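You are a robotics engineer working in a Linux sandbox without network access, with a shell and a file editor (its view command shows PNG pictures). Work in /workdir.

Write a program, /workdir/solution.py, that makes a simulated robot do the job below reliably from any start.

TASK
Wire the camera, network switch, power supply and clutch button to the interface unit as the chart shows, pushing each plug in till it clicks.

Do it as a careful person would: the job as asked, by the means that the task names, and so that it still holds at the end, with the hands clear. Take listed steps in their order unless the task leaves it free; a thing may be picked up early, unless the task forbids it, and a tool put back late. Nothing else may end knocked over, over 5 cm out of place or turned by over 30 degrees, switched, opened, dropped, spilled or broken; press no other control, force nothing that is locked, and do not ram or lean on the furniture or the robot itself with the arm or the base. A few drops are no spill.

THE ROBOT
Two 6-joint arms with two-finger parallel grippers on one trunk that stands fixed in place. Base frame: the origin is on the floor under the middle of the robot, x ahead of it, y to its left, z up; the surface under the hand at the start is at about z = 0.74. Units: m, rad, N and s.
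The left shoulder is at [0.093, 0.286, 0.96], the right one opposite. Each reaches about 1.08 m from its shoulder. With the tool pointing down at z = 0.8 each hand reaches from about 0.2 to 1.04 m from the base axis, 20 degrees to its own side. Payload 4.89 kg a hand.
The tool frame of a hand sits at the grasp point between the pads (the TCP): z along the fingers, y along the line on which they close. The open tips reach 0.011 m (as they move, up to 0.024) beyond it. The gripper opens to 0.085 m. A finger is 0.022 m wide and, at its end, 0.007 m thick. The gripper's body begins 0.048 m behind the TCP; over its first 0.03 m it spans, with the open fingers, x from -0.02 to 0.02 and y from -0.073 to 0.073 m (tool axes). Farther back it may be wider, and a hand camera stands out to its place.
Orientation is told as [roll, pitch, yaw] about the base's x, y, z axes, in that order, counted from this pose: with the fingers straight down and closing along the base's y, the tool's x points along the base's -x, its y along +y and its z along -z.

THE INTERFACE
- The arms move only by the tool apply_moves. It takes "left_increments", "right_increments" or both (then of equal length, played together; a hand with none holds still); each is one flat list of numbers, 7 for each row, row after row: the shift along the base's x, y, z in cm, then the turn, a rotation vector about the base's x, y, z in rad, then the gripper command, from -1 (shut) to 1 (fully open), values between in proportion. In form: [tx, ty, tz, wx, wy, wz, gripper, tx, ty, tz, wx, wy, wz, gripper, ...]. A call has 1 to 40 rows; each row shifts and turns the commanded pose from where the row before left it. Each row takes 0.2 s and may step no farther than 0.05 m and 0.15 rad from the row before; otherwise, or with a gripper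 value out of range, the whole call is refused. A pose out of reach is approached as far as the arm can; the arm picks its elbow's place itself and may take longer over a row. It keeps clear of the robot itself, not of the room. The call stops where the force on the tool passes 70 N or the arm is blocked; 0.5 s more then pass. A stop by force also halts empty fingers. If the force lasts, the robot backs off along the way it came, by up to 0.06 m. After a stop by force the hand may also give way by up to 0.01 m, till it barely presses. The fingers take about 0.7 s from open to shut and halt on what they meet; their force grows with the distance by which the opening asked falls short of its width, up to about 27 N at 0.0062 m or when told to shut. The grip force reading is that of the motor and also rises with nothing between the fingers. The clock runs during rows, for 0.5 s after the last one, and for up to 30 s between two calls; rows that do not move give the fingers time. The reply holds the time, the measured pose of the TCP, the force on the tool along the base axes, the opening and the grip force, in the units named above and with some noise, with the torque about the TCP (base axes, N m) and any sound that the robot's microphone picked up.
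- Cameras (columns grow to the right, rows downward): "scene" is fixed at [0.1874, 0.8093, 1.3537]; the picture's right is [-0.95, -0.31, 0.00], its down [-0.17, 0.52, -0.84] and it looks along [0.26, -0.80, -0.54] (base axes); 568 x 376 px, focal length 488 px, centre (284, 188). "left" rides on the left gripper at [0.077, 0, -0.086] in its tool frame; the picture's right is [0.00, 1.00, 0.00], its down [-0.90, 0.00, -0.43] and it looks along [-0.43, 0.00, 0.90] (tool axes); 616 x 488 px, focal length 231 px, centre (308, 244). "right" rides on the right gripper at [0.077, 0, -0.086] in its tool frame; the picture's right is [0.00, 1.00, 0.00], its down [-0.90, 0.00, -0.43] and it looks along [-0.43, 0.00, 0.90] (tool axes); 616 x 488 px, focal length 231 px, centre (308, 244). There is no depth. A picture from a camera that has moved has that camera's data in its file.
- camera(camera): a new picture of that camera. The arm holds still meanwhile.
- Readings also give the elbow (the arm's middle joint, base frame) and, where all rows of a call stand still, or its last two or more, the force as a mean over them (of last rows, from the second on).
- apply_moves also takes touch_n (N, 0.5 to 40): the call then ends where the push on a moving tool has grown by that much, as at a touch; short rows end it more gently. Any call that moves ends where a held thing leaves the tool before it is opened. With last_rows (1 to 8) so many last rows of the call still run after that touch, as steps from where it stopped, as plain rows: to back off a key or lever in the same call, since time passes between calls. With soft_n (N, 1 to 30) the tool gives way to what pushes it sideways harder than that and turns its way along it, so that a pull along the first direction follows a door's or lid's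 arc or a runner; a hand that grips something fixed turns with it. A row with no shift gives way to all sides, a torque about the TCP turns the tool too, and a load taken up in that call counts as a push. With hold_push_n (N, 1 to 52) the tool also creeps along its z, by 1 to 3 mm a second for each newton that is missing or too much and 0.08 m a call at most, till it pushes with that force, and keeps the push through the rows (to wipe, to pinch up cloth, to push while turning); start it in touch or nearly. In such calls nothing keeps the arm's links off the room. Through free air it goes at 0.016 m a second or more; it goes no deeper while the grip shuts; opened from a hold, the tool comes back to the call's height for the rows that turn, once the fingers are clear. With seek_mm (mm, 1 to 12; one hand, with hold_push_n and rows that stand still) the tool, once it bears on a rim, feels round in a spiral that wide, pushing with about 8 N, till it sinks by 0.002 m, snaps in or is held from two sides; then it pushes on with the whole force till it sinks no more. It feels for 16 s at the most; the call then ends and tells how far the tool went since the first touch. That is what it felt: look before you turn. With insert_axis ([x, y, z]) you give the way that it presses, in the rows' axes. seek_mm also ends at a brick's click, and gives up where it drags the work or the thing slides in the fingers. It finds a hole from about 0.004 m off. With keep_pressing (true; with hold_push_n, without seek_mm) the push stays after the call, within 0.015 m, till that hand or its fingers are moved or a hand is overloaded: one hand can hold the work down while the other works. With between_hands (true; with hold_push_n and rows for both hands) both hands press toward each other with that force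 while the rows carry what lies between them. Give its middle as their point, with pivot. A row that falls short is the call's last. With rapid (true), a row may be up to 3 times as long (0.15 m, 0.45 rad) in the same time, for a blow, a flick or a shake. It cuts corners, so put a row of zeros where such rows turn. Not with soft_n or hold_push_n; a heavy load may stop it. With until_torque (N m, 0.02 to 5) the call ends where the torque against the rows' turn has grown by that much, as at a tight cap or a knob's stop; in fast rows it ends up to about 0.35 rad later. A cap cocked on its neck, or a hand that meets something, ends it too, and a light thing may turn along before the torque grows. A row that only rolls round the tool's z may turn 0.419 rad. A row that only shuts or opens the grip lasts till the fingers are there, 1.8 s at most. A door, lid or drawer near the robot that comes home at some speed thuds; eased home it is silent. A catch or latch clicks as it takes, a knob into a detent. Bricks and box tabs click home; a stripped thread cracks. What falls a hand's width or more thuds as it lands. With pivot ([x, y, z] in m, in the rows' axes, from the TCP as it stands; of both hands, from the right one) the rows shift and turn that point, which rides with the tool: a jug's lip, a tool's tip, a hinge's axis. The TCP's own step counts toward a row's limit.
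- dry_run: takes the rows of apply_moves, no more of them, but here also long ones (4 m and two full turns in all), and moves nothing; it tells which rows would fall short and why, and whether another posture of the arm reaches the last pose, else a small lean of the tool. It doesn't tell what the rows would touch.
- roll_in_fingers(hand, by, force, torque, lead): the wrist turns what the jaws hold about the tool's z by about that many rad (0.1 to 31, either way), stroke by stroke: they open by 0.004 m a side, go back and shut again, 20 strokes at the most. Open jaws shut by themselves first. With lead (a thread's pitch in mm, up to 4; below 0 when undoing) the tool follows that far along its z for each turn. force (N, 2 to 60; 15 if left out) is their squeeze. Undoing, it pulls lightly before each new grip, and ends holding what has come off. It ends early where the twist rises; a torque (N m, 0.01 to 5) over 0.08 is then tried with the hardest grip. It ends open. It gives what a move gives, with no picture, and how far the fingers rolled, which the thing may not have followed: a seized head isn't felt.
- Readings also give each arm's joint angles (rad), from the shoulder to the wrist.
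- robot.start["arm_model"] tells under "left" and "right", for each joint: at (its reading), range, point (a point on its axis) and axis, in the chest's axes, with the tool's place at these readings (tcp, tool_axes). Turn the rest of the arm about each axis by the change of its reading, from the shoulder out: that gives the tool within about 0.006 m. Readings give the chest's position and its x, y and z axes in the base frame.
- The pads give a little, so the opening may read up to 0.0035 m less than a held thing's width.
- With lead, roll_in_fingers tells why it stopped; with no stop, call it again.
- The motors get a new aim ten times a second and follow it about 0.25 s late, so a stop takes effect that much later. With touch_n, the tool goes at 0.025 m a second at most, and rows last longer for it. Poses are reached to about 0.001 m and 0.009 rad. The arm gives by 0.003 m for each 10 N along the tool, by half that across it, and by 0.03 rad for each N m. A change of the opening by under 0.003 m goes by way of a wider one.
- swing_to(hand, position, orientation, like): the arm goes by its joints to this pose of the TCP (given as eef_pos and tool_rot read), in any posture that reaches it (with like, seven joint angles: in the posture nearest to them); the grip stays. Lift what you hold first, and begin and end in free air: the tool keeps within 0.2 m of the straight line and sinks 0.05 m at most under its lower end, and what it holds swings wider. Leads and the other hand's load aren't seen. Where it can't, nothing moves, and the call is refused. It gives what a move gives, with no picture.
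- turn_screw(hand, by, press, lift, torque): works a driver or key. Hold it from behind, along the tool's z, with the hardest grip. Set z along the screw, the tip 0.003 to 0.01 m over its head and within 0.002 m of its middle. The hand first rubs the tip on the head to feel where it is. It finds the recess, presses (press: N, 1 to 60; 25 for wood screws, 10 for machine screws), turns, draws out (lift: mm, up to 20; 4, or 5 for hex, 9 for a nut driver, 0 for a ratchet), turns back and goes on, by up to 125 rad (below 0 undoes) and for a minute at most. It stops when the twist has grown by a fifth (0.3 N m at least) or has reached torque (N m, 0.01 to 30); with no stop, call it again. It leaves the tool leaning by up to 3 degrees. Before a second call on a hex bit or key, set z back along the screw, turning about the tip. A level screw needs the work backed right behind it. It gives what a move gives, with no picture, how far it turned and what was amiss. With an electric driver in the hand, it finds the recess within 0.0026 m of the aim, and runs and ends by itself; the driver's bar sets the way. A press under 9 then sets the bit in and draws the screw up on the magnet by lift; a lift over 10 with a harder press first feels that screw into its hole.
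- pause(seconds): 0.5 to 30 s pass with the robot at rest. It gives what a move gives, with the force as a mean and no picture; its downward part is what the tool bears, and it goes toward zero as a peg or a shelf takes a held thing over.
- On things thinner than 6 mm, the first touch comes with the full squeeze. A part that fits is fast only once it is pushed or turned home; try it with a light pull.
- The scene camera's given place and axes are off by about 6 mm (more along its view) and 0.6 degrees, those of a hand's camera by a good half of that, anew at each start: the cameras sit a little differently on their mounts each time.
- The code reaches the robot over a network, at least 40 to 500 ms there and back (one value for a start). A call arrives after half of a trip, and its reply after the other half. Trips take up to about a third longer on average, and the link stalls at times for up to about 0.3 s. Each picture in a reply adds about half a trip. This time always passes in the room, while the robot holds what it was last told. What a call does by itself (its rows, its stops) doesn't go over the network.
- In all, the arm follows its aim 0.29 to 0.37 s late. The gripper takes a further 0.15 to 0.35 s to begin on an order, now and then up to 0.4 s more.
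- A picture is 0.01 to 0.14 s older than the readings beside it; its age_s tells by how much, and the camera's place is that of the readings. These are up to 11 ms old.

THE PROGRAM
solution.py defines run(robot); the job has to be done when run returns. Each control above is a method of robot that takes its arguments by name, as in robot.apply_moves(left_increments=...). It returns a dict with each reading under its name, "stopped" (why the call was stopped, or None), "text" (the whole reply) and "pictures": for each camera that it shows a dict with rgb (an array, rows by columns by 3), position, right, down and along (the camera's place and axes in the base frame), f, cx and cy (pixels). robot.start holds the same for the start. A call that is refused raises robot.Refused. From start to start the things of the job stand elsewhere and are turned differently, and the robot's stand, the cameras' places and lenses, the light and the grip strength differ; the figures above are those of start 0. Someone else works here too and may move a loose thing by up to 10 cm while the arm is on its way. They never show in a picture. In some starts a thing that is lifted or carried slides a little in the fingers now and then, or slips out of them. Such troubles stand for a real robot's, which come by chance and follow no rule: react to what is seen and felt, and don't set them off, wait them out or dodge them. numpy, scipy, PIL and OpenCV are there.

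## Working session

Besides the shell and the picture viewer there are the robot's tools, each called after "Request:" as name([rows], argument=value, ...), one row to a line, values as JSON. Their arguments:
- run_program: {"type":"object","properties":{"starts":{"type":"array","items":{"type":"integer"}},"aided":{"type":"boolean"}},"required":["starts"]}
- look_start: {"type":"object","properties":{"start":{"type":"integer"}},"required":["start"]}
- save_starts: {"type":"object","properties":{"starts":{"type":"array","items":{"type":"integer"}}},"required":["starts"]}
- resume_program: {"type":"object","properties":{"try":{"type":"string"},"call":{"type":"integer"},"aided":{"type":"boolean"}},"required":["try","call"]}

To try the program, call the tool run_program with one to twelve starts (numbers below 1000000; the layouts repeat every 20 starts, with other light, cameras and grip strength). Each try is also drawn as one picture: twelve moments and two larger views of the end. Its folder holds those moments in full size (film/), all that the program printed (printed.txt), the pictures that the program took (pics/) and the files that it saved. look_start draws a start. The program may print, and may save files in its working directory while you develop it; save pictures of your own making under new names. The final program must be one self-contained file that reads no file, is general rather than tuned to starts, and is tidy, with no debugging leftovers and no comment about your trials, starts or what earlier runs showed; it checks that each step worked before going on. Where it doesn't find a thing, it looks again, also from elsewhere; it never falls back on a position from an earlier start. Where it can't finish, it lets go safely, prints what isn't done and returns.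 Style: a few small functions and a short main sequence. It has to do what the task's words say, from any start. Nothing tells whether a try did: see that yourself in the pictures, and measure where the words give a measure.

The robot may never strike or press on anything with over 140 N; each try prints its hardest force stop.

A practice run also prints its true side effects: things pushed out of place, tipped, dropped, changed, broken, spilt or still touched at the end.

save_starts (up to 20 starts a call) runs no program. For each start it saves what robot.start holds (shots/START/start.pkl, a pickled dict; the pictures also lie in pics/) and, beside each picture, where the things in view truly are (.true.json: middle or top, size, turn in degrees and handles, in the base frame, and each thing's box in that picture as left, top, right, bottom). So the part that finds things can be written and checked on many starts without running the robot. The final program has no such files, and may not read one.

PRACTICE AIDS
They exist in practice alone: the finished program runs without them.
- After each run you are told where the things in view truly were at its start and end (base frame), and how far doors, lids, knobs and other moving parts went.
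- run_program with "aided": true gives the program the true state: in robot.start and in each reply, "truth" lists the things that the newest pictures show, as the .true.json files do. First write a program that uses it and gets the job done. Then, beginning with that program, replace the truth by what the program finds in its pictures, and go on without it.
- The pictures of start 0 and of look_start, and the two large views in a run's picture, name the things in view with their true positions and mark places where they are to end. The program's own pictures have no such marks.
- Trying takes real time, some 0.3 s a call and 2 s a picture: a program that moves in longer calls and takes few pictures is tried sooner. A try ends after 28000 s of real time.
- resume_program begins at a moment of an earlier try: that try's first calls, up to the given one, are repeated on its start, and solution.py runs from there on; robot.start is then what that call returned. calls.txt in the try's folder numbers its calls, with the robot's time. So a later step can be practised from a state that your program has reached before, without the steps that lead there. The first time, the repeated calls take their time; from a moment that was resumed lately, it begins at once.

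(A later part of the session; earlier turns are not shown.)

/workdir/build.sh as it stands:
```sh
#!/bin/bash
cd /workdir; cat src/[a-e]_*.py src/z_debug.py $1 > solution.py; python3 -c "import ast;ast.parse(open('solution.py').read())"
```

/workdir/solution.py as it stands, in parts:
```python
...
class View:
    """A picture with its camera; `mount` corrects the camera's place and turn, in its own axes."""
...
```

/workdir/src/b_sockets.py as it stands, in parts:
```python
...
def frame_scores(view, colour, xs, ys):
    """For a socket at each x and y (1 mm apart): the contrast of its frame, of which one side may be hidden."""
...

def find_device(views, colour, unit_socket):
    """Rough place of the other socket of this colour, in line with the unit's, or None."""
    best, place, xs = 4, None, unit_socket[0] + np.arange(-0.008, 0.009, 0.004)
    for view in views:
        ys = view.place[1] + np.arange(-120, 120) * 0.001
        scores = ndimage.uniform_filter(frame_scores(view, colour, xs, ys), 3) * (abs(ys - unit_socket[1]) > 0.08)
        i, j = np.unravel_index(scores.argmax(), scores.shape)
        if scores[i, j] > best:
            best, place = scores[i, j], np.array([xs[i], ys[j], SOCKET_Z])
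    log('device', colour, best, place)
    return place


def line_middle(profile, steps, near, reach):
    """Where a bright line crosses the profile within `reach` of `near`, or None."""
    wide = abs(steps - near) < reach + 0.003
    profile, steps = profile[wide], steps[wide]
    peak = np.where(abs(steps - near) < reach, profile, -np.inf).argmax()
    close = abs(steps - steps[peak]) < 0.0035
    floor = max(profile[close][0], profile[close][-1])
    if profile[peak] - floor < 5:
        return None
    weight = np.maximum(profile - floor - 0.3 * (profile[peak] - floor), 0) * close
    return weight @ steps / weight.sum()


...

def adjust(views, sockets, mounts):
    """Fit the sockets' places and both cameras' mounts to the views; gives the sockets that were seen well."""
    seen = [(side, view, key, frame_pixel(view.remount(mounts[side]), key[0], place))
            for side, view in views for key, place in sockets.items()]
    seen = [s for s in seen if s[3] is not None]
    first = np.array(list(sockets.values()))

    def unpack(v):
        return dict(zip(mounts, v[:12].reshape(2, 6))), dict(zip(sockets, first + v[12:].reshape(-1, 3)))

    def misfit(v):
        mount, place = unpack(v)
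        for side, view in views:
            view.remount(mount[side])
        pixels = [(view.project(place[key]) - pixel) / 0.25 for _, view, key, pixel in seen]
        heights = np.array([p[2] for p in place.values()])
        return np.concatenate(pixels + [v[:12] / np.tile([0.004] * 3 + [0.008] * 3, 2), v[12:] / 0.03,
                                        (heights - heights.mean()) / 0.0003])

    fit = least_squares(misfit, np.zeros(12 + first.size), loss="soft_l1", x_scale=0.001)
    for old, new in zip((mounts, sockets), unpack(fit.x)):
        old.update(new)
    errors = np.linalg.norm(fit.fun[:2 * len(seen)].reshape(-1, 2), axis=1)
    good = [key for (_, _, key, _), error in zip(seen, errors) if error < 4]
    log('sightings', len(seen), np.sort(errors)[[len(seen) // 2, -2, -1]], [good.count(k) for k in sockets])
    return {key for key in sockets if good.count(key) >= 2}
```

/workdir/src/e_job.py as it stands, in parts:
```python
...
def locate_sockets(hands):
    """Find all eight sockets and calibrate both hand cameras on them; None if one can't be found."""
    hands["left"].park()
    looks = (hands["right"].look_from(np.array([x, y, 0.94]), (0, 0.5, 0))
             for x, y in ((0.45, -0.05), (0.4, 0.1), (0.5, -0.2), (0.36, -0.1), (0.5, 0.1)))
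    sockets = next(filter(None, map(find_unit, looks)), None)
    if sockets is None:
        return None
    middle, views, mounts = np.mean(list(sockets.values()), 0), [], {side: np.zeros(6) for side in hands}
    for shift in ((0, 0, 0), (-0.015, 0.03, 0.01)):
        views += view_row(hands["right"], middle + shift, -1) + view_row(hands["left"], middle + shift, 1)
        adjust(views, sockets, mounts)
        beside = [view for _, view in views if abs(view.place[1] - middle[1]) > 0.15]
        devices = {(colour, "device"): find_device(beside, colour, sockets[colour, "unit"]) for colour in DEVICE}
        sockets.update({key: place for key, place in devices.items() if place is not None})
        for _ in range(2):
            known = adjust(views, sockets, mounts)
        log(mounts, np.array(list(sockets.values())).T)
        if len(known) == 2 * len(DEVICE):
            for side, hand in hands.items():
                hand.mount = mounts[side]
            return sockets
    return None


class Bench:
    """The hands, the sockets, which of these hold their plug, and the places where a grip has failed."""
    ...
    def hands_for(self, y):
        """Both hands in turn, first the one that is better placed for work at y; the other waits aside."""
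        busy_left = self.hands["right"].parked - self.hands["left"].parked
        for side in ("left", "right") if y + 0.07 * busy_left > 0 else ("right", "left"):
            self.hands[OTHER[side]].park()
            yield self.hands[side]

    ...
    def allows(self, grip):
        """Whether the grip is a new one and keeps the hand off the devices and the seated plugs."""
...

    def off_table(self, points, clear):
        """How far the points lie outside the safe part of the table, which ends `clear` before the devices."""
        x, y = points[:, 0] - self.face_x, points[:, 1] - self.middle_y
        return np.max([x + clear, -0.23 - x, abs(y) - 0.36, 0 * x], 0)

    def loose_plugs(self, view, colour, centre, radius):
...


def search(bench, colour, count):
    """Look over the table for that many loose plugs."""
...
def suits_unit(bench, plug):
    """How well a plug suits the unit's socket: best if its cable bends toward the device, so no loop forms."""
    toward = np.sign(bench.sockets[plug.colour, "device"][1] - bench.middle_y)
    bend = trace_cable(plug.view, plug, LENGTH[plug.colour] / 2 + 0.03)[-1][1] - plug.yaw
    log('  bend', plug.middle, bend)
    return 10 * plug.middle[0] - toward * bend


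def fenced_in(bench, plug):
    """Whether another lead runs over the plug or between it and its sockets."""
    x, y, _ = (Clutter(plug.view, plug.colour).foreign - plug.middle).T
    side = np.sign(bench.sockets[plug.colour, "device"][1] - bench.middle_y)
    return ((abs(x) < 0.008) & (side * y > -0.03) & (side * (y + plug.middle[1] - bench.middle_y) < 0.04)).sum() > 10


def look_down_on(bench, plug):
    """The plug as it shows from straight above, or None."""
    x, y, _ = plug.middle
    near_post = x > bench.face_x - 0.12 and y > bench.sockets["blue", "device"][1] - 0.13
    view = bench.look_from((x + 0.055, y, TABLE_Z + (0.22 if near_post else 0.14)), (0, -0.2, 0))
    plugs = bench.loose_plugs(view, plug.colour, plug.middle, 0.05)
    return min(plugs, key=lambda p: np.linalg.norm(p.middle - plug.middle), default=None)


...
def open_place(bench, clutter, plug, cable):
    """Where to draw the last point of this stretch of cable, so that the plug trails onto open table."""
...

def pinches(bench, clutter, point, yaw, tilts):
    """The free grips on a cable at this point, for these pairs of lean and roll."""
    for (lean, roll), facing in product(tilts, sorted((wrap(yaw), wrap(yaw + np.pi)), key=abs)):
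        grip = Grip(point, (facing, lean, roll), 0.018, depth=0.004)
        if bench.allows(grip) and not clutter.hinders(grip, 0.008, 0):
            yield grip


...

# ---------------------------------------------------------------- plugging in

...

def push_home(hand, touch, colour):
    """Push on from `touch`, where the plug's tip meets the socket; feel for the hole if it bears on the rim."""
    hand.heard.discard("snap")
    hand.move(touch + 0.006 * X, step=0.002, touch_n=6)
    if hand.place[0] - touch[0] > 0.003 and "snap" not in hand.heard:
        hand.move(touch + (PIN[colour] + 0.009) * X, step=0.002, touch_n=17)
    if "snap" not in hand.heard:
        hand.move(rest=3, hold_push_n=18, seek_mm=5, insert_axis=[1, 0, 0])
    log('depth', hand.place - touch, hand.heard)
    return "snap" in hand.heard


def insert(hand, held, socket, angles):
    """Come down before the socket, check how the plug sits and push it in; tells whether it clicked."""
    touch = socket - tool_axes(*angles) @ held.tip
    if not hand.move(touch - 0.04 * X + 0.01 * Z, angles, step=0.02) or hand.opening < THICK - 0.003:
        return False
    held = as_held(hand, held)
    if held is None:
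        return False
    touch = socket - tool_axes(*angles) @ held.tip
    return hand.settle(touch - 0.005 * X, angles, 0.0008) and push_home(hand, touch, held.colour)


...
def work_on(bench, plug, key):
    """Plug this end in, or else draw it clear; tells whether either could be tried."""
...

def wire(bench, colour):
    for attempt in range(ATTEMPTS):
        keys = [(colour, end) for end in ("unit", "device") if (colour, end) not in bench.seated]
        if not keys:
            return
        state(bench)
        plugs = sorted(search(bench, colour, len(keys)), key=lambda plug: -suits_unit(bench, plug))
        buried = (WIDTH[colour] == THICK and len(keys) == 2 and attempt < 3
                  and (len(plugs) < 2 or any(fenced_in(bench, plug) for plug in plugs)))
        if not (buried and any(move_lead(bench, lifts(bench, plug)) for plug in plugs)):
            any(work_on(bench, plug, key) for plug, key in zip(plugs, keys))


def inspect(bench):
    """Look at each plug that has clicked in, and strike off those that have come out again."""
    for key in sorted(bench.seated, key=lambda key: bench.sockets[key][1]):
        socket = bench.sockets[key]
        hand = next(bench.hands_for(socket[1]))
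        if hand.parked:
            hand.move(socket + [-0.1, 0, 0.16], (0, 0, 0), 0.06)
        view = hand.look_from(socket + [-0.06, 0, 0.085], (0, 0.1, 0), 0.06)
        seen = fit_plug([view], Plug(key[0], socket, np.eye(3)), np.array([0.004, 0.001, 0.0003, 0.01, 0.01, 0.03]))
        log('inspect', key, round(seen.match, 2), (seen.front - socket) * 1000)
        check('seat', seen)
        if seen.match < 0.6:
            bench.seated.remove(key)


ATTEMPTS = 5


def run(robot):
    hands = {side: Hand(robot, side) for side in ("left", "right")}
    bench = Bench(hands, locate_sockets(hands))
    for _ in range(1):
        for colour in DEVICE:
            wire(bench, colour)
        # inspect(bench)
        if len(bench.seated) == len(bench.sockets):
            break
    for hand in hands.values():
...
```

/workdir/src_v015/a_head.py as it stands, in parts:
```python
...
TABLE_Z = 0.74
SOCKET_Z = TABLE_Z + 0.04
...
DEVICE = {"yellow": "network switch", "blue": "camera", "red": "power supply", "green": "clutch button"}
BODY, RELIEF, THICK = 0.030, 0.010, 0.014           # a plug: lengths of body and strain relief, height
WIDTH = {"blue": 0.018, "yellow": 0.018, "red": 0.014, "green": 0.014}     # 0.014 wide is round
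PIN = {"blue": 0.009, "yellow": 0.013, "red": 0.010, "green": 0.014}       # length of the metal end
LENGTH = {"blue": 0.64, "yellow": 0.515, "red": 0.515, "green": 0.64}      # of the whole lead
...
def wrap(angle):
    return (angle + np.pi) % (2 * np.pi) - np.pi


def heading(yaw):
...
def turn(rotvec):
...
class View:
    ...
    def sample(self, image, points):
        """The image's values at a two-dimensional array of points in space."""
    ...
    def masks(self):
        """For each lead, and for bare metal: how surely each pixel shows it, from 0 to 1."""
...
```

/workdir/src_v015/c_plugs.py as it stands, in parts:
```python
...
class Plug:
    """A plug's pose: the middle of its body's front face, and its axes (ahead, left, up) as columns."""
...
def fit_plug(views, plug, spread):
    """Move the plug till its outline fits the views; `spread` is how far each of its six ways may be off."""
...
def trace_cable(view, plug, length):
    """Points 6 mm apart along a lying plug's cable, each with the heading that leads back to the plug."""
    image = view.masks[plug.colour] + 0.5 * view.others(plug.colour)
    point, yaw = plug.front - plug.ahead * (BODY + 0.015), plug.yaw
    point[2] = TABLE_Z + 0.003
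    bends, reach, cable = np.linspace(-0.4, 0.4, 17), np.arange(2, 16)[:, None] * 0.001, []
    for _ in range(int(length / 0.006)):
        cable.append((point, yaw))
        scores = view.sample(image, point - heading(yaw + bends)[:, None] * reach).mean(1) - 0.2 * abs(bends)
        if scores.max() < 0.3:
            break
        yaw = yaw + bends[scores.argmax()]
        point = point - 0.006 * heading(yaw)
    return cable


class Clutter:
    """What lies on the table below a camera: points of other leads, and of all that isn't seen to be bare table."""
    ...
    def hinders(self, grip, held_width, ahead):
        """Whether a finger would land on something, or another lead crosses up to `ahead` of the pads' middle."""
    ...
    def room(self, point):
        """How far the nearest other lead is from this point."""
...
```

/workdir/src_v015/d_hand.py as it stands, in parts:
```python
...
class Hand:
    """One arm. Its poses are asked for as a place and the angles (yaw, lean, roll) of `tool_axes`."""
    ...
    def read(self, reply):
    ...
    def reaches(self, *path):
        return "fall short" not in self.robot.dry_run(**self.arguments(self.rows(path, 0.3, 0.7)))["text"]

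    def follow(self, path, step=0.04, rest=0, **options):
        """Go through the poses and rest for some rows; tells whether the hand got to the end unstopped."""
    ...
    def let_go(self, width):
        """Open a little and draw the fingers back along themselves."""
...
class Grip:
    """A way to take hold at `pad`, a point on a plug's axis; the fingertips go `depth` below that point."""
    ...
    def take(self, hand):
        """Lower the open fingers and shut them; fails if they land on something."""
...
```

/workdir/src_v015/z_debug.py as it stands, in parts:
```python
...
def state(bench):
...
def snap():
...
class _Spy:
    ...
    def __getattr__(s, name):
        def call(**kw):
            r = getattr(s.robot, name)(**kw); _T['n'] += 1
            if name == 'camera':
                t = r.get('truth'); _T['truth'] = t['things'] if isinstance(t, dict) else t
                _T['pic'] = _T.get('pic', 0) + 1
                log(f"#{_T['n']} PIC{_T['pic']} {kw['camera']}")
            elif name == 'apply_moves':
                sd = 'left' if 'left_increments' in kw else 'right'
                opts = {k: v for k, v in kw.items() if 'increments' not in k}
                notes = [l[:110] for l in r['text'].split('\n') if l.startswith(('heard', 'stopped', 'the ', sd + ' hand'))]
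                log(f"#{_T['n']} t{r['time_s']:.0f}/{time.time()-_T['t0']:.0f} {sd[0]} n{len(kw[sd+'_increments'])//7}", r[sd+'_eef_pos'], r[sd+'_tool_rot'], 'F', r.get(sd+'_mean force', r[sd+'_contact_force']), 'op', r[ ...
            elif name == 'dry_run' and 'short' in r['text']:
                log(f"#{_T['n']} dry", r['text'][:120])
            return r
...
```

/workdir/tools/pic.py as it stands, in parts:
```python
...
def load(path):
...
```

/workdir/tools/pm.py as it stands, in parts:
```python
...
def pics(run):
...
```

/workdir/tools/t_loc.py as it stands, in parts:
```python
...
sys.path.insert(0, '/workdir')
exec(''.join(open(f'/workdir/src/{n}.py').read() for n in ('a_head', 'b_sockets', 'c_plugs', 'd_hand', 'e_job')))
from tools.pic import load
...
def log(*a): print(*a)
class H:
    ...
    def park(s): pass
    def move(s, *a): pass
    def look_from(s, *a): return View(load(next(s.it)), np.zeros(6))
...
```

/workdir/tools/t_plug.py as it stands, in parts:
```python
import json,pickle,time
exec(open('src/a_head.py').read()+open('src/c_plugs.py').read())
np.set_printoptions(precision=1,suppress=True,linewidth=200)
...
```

```bash
cd /workdir && python3 - <<'E'
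def sub(path, old, new):
    s = open(path).read(); assert s.count(old) == 1, (path, old, s.count(old)); open(path, 'w').write(s.replace(old, new))
def swap(path, start, end, new):
    s = open(path).read(); i = s.index(start); j = s.index(end, i) if end else len(s)
    open(path, 'w').write(s[:i] + new + s[j:])
b, c, d, e = (f'src/{n}.py' for n in ('b_sockets', 'c_plugs', 'd_hand', 'e_job'))
swap(e, '        adjust(views, sockets, mounts)\n', "        log(mounts", '''        beside = [view for _, view in views if abs(view.place[1] - middle[1]) > 0.15]
        for _ in range(4):
            known = adjust(views, sockets, mounts)
            for colour in DEVICE:
                if (colour, "device") not in known:
                    sockets.update(find_device(beside, colour, sockets[colour, "unit"]))
''')
swap(b, 'def find_device', 'def line_middle', '''def find_device(views, colour, unit_socket):
    """Rough place of the other socket of this colour, in line with the unit's; empty if it doesn't show."""
    best, found, xs = 4, {}, unit_socket[0] + np.arange(-0.008, 0.009, 0.004)
    for view in views:
        ys = view.place[1] + np.arange(-120, 120) * 0.001
        scores = ndimage.uniform_filter(frame_scores(view, colour, xs, ys), 3) * (abs(ys - unit_socket[1]) > 0.08)
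        i, j = np.unravel_index(scores.argmax(), scores.shape)
        if scores[i, j] > best:
            best, found = scores[i, j], {(colour, "device"): np.array([xs[i], ys[j], SOCKET_Z])}
    return found


''')

# tracing from any height
sub(c, '''    """Points 6 mm apart along a lying plug's cable, each with the heading that leads back to the plug."""''',
       '''    """Points 6 mm apart along a plug's cable on the table, each with the heading that leads back to the plug."""''')
sub(c, '''    point, yaw = plug.front - plug.ahead * (BODY + 0.015), plug.yaw
    point[2] = TABLE_Z + 0.003
''', '''    ray = plug.front - plug.ahead * TAIL - view.place
    point, yaw = view.place + ray * (TABLE_Z + 0.003 - view.place[2]) / ray[2], plug.yaw
''')
sub('src/a_head.py', 'WIDTH = {', 'TAIL = 0.045                      # the cable bends from this far behind the front of a plug\'s body\nWIDTH = {')

swap(e, 'def fenced_in', 'def look_down_on', '''def buried(bench, plug):
    """Whether a lead that is already wired runs across this plug or its half of the cable."""
    cable = [plug.middle] + [point for point, _ in trace_cable(plug.view, plug, LENGTH[plug.colour] / 2)]
    wired = np.max([plug.view.masks[colour] * ((colour, "device") in bench.seated) for colour in DEVICE], 0)
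    return (plug.view.sample(ndimage.maximum_filter(wired, 7), np.array([cable])) > 0.7).any()


''')

swap(e, 'def pinches', '# ---------------------------------------------------------------- plugging in', '''def pinches(bench, clutter, point, yaw, rolls=()):
    """The free grips on a cable that has this heading at this point."""
    tilts = [(0, 0), (0.35, 0), (-0.35, 0)] + [(0, roll) for roll in rolls]
    for (lean, roll), facing in product(tilts, sorted((wrap(yaw), wrap(yaw + np.pi)), key=abs)):
        grip = Grip(point, (facing, lean, roll), 0.018, depth=0.004)
        if bench.allows(grip) and not clutter.hinders(grip, 0.008, 0):
            yield grip


def drags(bench, plug):
    """Ways to draw the plug onto open table, those that pinch near it first: each a grip and two paths."""
    clutter, cable = Clutter(plug.view, plug.colour), trace_cable(plug.view, plug, 0.24)
    for k, (point, yaw) in list(enumerate(cable))[::2]:
        for grip in pinches(bench, clutter, point, yaw, () if k else (0.3, -0.3, 0.5, -0.5)):
            goal, goal_yaw = open_place(bench, clutter, plug, cable[:k + 1])
            end = Grip(goal, grip.angles + [wrap(goal_yaw - yaw), 0, 0], grip.width, depth=0.001)
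            yield grip, [(end.place + 0.016 * Z, end.angles), end.pose], []


def laying(top, way, length):
    """Places for a hand from which this length of lead hangs, to set it down and trail it off along `way`."""
    spot = np.array([*top[:2], TABLE_Z])
    return [spot + length * (np.sin(angle) * way + np.cos(angle) * Z) for angle in (0, 1.05, 1.4)]


def lifts(bench, plug):
    """Ways to lift a lead near its middle till it hangs free, and to lay it down with its plugs in the open."""
    half = LENGTH[plug.colour] / 2 - TAIL - PIN[plug.colour]
    spot = plug.middle - plug.ahead * half / 2
    for _ in range(2):
        view = bench.look_from((np.clip(spot[0], 0.33, bench.face_x - 0.12), spot[1], TABLE_Z + 0.22), (0, 0, 0))
        cable = trace_cable(view, plug, half + 0.13)
        spot = cable[min(int(half / 0.006), len(cable) - 1)][0] + 0.05 * plug.ahead
    log('-- traced', len(cable), half / 0.006, spot)
    clutter, away = Clutter(view, plug.colour), -bench.toward(plug.colour) * Y
    spots = [(abs(0.006 * k - half), clutter.room(point), point, yaw) for k, (point, yaw) in enumerate(cable)][::2]
    spots = [spot for spot in spots if spot[0] < 0.13 and spot[1] > 0.022]
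    for off, _, point, yaw in sorted(spots, key=lambda spot: spot[0] - 3 * min(spot[1], 0.045)):
        for grip in pinches(bench, clutter, point, yaw):
            hang, angles = half + off + 0.075, (0, grip.angles[1] * np.sign(np.cos(grip.angles[0])), 0)
            top = np.array([np.clip(point[0], 0.32, bench.face_x - 0.13), point[1], TABLE_Z + hang + 0.08])
            over = bench.open_spot(plug.colour) - 2 * off * away + (hang + 0.08) * Z
            grip.note = off
            yield grip, [(top, grip.angles)], [(place, angles) for place in [over] + laying(over, away, hang)]


def reels(bench, key):
    """Ways to fetch a loose plug to open table by lifting the cable that runs to it from this socket."""
    colour, socket = key[0], bench.sockets[key]
    view = bench.look_from((bench.face_x - 0.13, socket[1], TABLE_Z + 0.24), (0, 0, 0))
    cable = trace_cable(view, Plug(colour, socket, np.eye(3)), LENGTH[colour] - 0.16)
    clutter, tail, away = Clutter(view, colour), socket - TAIL * X, -bench.toward(colour) * Y
    log('-- traced from socket', len(cable), cable[-1])
    for k in range(len(cable) - 1, 25, -2):
        (point, yaw), slack = cable[k], 0.006 * k - 0.025
        loose = LENGTH[colour] - slack - 0.08
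        height = min(loose + 0.05, 0.9 * slack + 0.04)
        top = bench.open_spot(colour) + np.sqrt(max(loose ** 2 - height ** 2, 0)) * heading(yaw) + height * Z
        top[0] = min(top[0], bench.face_x)
        path = [top] + laying(bench.open_spot(colour), away, loose)[1:]
        path = [tail + (place - tail) * min(slack / np.linalg.norm(place - tail), 1) for place in path]
        for grip in pinches(bench, clutter, point, yaw):
            grip.note = k
            yield grip, [(place, grip.angles) for place in path], []


def move_lead(bench, ways):
    """Pinch the cable and take it along the first of the ways that a hand can go; tells whether that worked."""
    ways = list(islice(ways, 40))
    for hand in bench.hands_for(np.mean([ways[0][0].pad[1], ways[0][1][-1][0][1]])) if ways else ():
        for grip, pulling, lowering in ways:
            if hand.reaches(grip.above, grip.pose, *pulling, *lowering):
                log('-- drag', hand.side, grip.pad, grip.angles, len(pulling), len(lowering), getattr(grip, 'note', ''))
                hand.move(*grip.above, grip.width)
                moved = grip.take(hand) and hand.opening > 0.0005 and pull(hand, grip, pulling, lowering)
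                log('-- moved', moved)
                snap()
                bench.failed.append(grip.pad)
                hand.let_go(grip.width)
                return moved
    log('-- no way', len(ways))
    return False


def pull(hand, grip, pulling, lowering):
    """Take the pinched cable along both paths; where it snags on the first, bring it back to the table."""
    hand.move(hand.place + 0.018 * Z, step=0.01)
    moved = hand.follow(pulling, step=0.005, touch_n=4) and (not lowering or hand.follow(lowering, step=0.015))
    if not moved and hand.place[2] > TABLE_Z + 0.1:
        hand.move(grip.place + 0.04 * Z, grip.angles, step=0.015)
    return moved


''')
sub(e, '''    def off_table(self''', '''    def toward(self, colour):
        """The side of the unit, 1 for left or -1 for right, on which this colour's device stands."""
        return np.sign(self.sockets[colour, "device"][1] - self.middle_y)

    def open_spot(self, colour):
        """A place for this lead's plugs on the table, in the gap between the leads that run left and right."""
        return np.array([max(self.face_x - 0.18, 0.325), self.middle_y + 0.075 * self.toward(colour), TABLE_Z])

    def off_table(self''')
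sub(e, '''    toward = np.sign(bench.sockets[plug.colour, "device"][1] - bench.middle_y)
''', '')
sub(e, "- toward * bend", "- bench.toward(plug.colour) * bend")

swap(e, 'def push_home', 'def insert', '''def push_home(hand, socket, touch, colour):
    """Push on from `touch`, where the tip meets the socket; feel for the hole, and tilt a plug that jams in it."""
    hand.heard.discard("snap")
    hand.move(touch + 0.006 * X, step=0.002, touch_n=6)
    if hand.place[0] - touch[0] > 0.003 and "snap" not in hand.heard:
        hand.move(touch + (PIN[colour] + 0.009) * X, step=0.002, touch_n=17)
    if "snap" not in hand.heard:
        hand.move(rest=3, hold_push_n=18, seek_mm=5, insert_axis=[1, 0, 0])
    log('depth', hand.place - touch, hand.heard)
    for tilt in np.array([0.1, 0.1, -0.3]) * np.sign(hand.place[2] - touch[2]):
        if "snap" in hand.heard or hand.place[0] - touch[0] < 0.003:
            break
        hand.move(socket + turn(-tilt * Y) @ (hand.place - socket), hand.angles + [0, tilt, 0], step=0.005)
        hand.move(hand.place + 0.012 * X, step=0.002, touch_n=15)
        log('depth tilted', tilt, hand.place - touch, hand.heard)
    return "snap" in hand.heard


''')
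sub(e, 'push_home(hand, touch, held.colour)', 'push_home(hand, socket, touch, held.colour)')

swap(e, 'def wire', None, '''def wire(bench, colour):
    """Plug in both ends of a lead, after lifting it out from under the leads that are wired."""
    lifted = False
    for _ in range(ATTEMPTS):
        keys = [(colour, end) for end in ("unit", "device") if (colour, end) not in bench.seated]
        if not keys:
            return
        state(bench)
        plugs = sorted(search(bench, colour, len(keys)), key=lambda plug: -suits_unit(bench, plug))
        log('===== found', colour, len(plugs), 'of', len(keys))
        if len(keys) == 2 and not lifted and any(buried(bench, plug) for plug in plugs):
            lifted = any(move_lead(bench, lifts(bench, plug)) for plug in plugs)
            if lifted:
                continue
        if not any(work_on(bench, plug, key) for plug, key in zip(plugs, keys)):
            seated = [key for key in bench.seated if key[0] == colour]
            ways = [reels(bench, key) for key in seated] or [lifts(bench, plug) for plug in plugs]
            any(move_lead(bench, way) for way in ways)


def inspect(bench):
    """Look at the plugs that have clicked in, and strike off those that have come out again."""
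    for y in bench.middle_y + np.array([-0.25, 0, 0.25]):
        view = bench.look_from((bench.face_x + 0.03, y, TABLE_Z + 0.235), (0, -0.2, 0))
        for key in [key for key in bench.seated if abs(bench.sockets[key][1] - y) < 0.125]:
            socket = bench.sockets[key]
            seen = fit_plug([view], Plug(key[0], socket, np.eye(3)), np.array([0.004, 0.001, 0.0003, 0.01, 0.01, 0.03]))
            log('inspect', key, round(seen.match, 2), (seen.front - socket) * 1000)
            if seen.match < 0.5:
                bench.seated.remove(key)


ATTEMPTS = 7


def run(robot):
    hands = {side: Hand(robot, side) for side in ("left", "right")}
    bench = Bench(hands, locate_sockets(hands))
    for _ in range(1):
        for colour in DEVICE:
            wire(bench, colour)
        inspect(bench)
        if len(bench.seated) == len(bench.sockets):
            break
    for hand in hands.values():
        hand.park()
    print("Not plugged:", set(bench.sockets) - bench.seated)
''')
E
python3 tools/t_loc.py 015_start12 015_start7 2>&1 | cut -c1-220 | grep -v "^ \["
```

```text
== 015_start12
sightings 27 [0.408  0.9671 1.0486] [6, 9, 6, 6]
sightings 70 [0.787  2.3546 2.8957] [12, 12, 12, 12, 8, 3, 8, 3]
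sightings 70 [0.7909 2.3562 2.916 ] [12, 12, 12, 12, 8, 3, 8, 3]
sightings 70 [0.7899 2.3567 2.9161] [12, 12, 12, 12, 8, 3, 8, 3]
{'left': array([ 0.0033, -0.0038,  0.01  ,  0.0089, -0.007 , -0.0026]), 'right': array([ 0.0001,  0.0004, -0.0062, -0.0007,  0.005 ,  0.0064])} [[ 0.5654  0.5656  0.5655  0.5654  0.5652  0.5653  0.5653  0.5652]
17.965674877166748 True
== 015_start7
sightings 34 [0.6324 1.2216 1.2952] [9, 8, 9, 8]
sightings 65 [0.6354 1.7821 1.8078] [12, 11, 13, 12, 3, 3, 8, 3]
sightings 70 [0.6198 1.7264 2.0583] [12, 11, 13, 12, 8, 3, 8, 3]
sightings 70 [0.6199 1.7259 2.055 ] [12, 11, 13, 12, 8, 3, 8, 3]
{'left': array([-0.001 , -0.002 ,  0.0049, -0.0018,  0.0028, -0.0068]), 'right': array([-0.0047, -0.003 ,  0.0098, -0.0031, -0.001 ,  0.0026])} [[ 0.515   0.5151  0.5151  0.5152  0.5151  0.5154  0.5149  0.5146]
16.80402374267578 True
```

```bash
cd /workdir && python3 - <<'E'
def sub(path, old, new):
    s = open(path).read(); assert s.count(old) == 1, (path, old, s.count(old)); open(path, 'w').write(s.replace(old, new))
e='src/e_job.py'
sub(e, "hang, angles = half + off + 0.075, (0, grip.angles[1] * np.sign(np.cos(grip.angles[0])), 0)", "hang = half + off + 0.075")
sub(e, "[(place, angles) for place in [over]", "[(place, (0, 0, 0)) for place in [over]")
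sub('src/d_hand.py', "return \"fall short\" not in", "return \"fall short\" not in")
sub('src/z_debug.py', '''                log(f"#{_T['n']} dry", r['text'][:120])''', '''                log(f"#{_T['n']} dry", r['text'][:100].replace('would fall short', ''))''')
E
cat > tools/ev.sh <<'E'
#!/bin/bash
# events of a run
grep -E "=====|^-- |^depth|^inspect|PIC|left the tool|pop|out of reach|!!" runs/$1*/log.txt | awk '/PIC/{p=$2; next} {print p, substr($0,1,115)}' | sed -e 's/array//g' -e 's/  */ /g' | sed -n "${2:-1},${3:-400}p"
E
./build.sh && python3 -m pyflakes solution.py; python3 - <<'E'
# offline smoke test of the new way generators on saved pictures
import sys; sys.path.insert(0,'/workdir')
exec(''.join(open(f'/workdir/src/{n}.py').read() for n in ('a_head','b_sockets','c_plugs','d_hand','e_job')))
from tools.pic import load
from tools.pm import pics
np.set_printoptions(precision=3, suppress=True, linewidth=200)
log=print; check=lambda *a:None
def bench_of(run, n):
    st=[eval(l.split(' ',2)[2]) for l in open(f'runs/{run}/log.txt') if l.startswith('STATE')][n]
    b=Bench({}, {k:np.array(v) for k,v in st['sockets'].items()}); b.seated=st['seated']; return b,st
b,st=bench_of('015_start5',6); print(b.seated)
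P=pics('015_start5'); V=lambda n: View(load(P[n-1]), np.array(st['mounts'][P[n-1].split('_')[-1][:-4]]))
b.look_from=lambda *a: V(42)
for g,p,l in islice(reels(b,('red','unit')),3): print(g.note,g.pad,g.angles,[q[0] for q in p])
b.seated-={('red','unit')}
for n,c in ((38,'red'),(38,'green'),(30,'blue'),(30,'red')):
    if n==30: b.seated={k for k in b.seated if k[0]=='yellow'}
    v=V(n); pl=b.loose_plugs(v,c,v.place,0.4); print(c,[buried(b,p) for p in pl])
b.look_from=lambda *a: V(44)
v=V(44); pl=b.loose_plugs(v,'green',v.place,0.4)
for g,p,l in islice(lifts(b,pl[0]),3): print(g.note,g.pad,g.angles,[q[0] for q in p+l])
E
```

```text
{('yellow', 'unit'), ('blue', 'device'), ('red', 'unit'), ('yellow', 'device'), ('blue', 'unit')}
-- traced from socket 46 (array([0.328, 0.071, 0.743]), np.float64(-0.14999999999999997))
41 [0.352 0.067 0.743] [-0.15  0.    0.  ] [array([0.446, 0.025, 0.963]), array([0.446, 0.195, 0.841]), array([0.452, 0.209, 0.777])]
41 [0.352 0.067 0.743] [2.992 0.    0.   ] [array([0.446, 0.025, 0.963]), array([0.446, 0.195, 0.841]), array([0.452, 0.209, 0.777])]
41 [0.352 0.067 0.743] [-0.15  0.35  0.  ] [array([0.446, 0.025, 0.963]), array([0.446, 0.195, 0.841]), array([0.452, 0.209, 0.777])]
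red [np.False_, np.True_]
green [np.True_, np.True_]
blue [np.False_, np.False_]
red [np.True_, np.False_]
-- traced 65 43.5 [0.391 0.447 0.743]
0.0030000000000000027 [0.366 0.494 0.743] [1.152 0.    0.   ] [array([0.366, 0.494, 1.159]), array([0.435, 0.019, 1.159]), array([0.435, 0.019, 1.079]), array([0.435, 0.313, 0.909]), array([0.435, 0.353, 0.798])]
0.0030000000000000027 [0.366 0.494 0.743] [-1.989  0.     0.   ] [array([0.366, 0.494, 1.159]), array([0.435, 0.019, 1.159]), array([0.435, 0.019, 1.079]), array([0.435, 0.313, 0.909]), array([0.435, 0.353, 0.798])]
0.0030000000000000027 [0.366 0.494 0.743] [1.152 0.35  0.   ] [array([0.366, 0.494, 1.159]), array([0.435, 0.019, 1.159]), array([0.435, 0.019, 1.079]), array([0.435, 0.313, 0.909]), array([0.435, 0.353, 0.798])]
python3.13: No module named pyflakes
```

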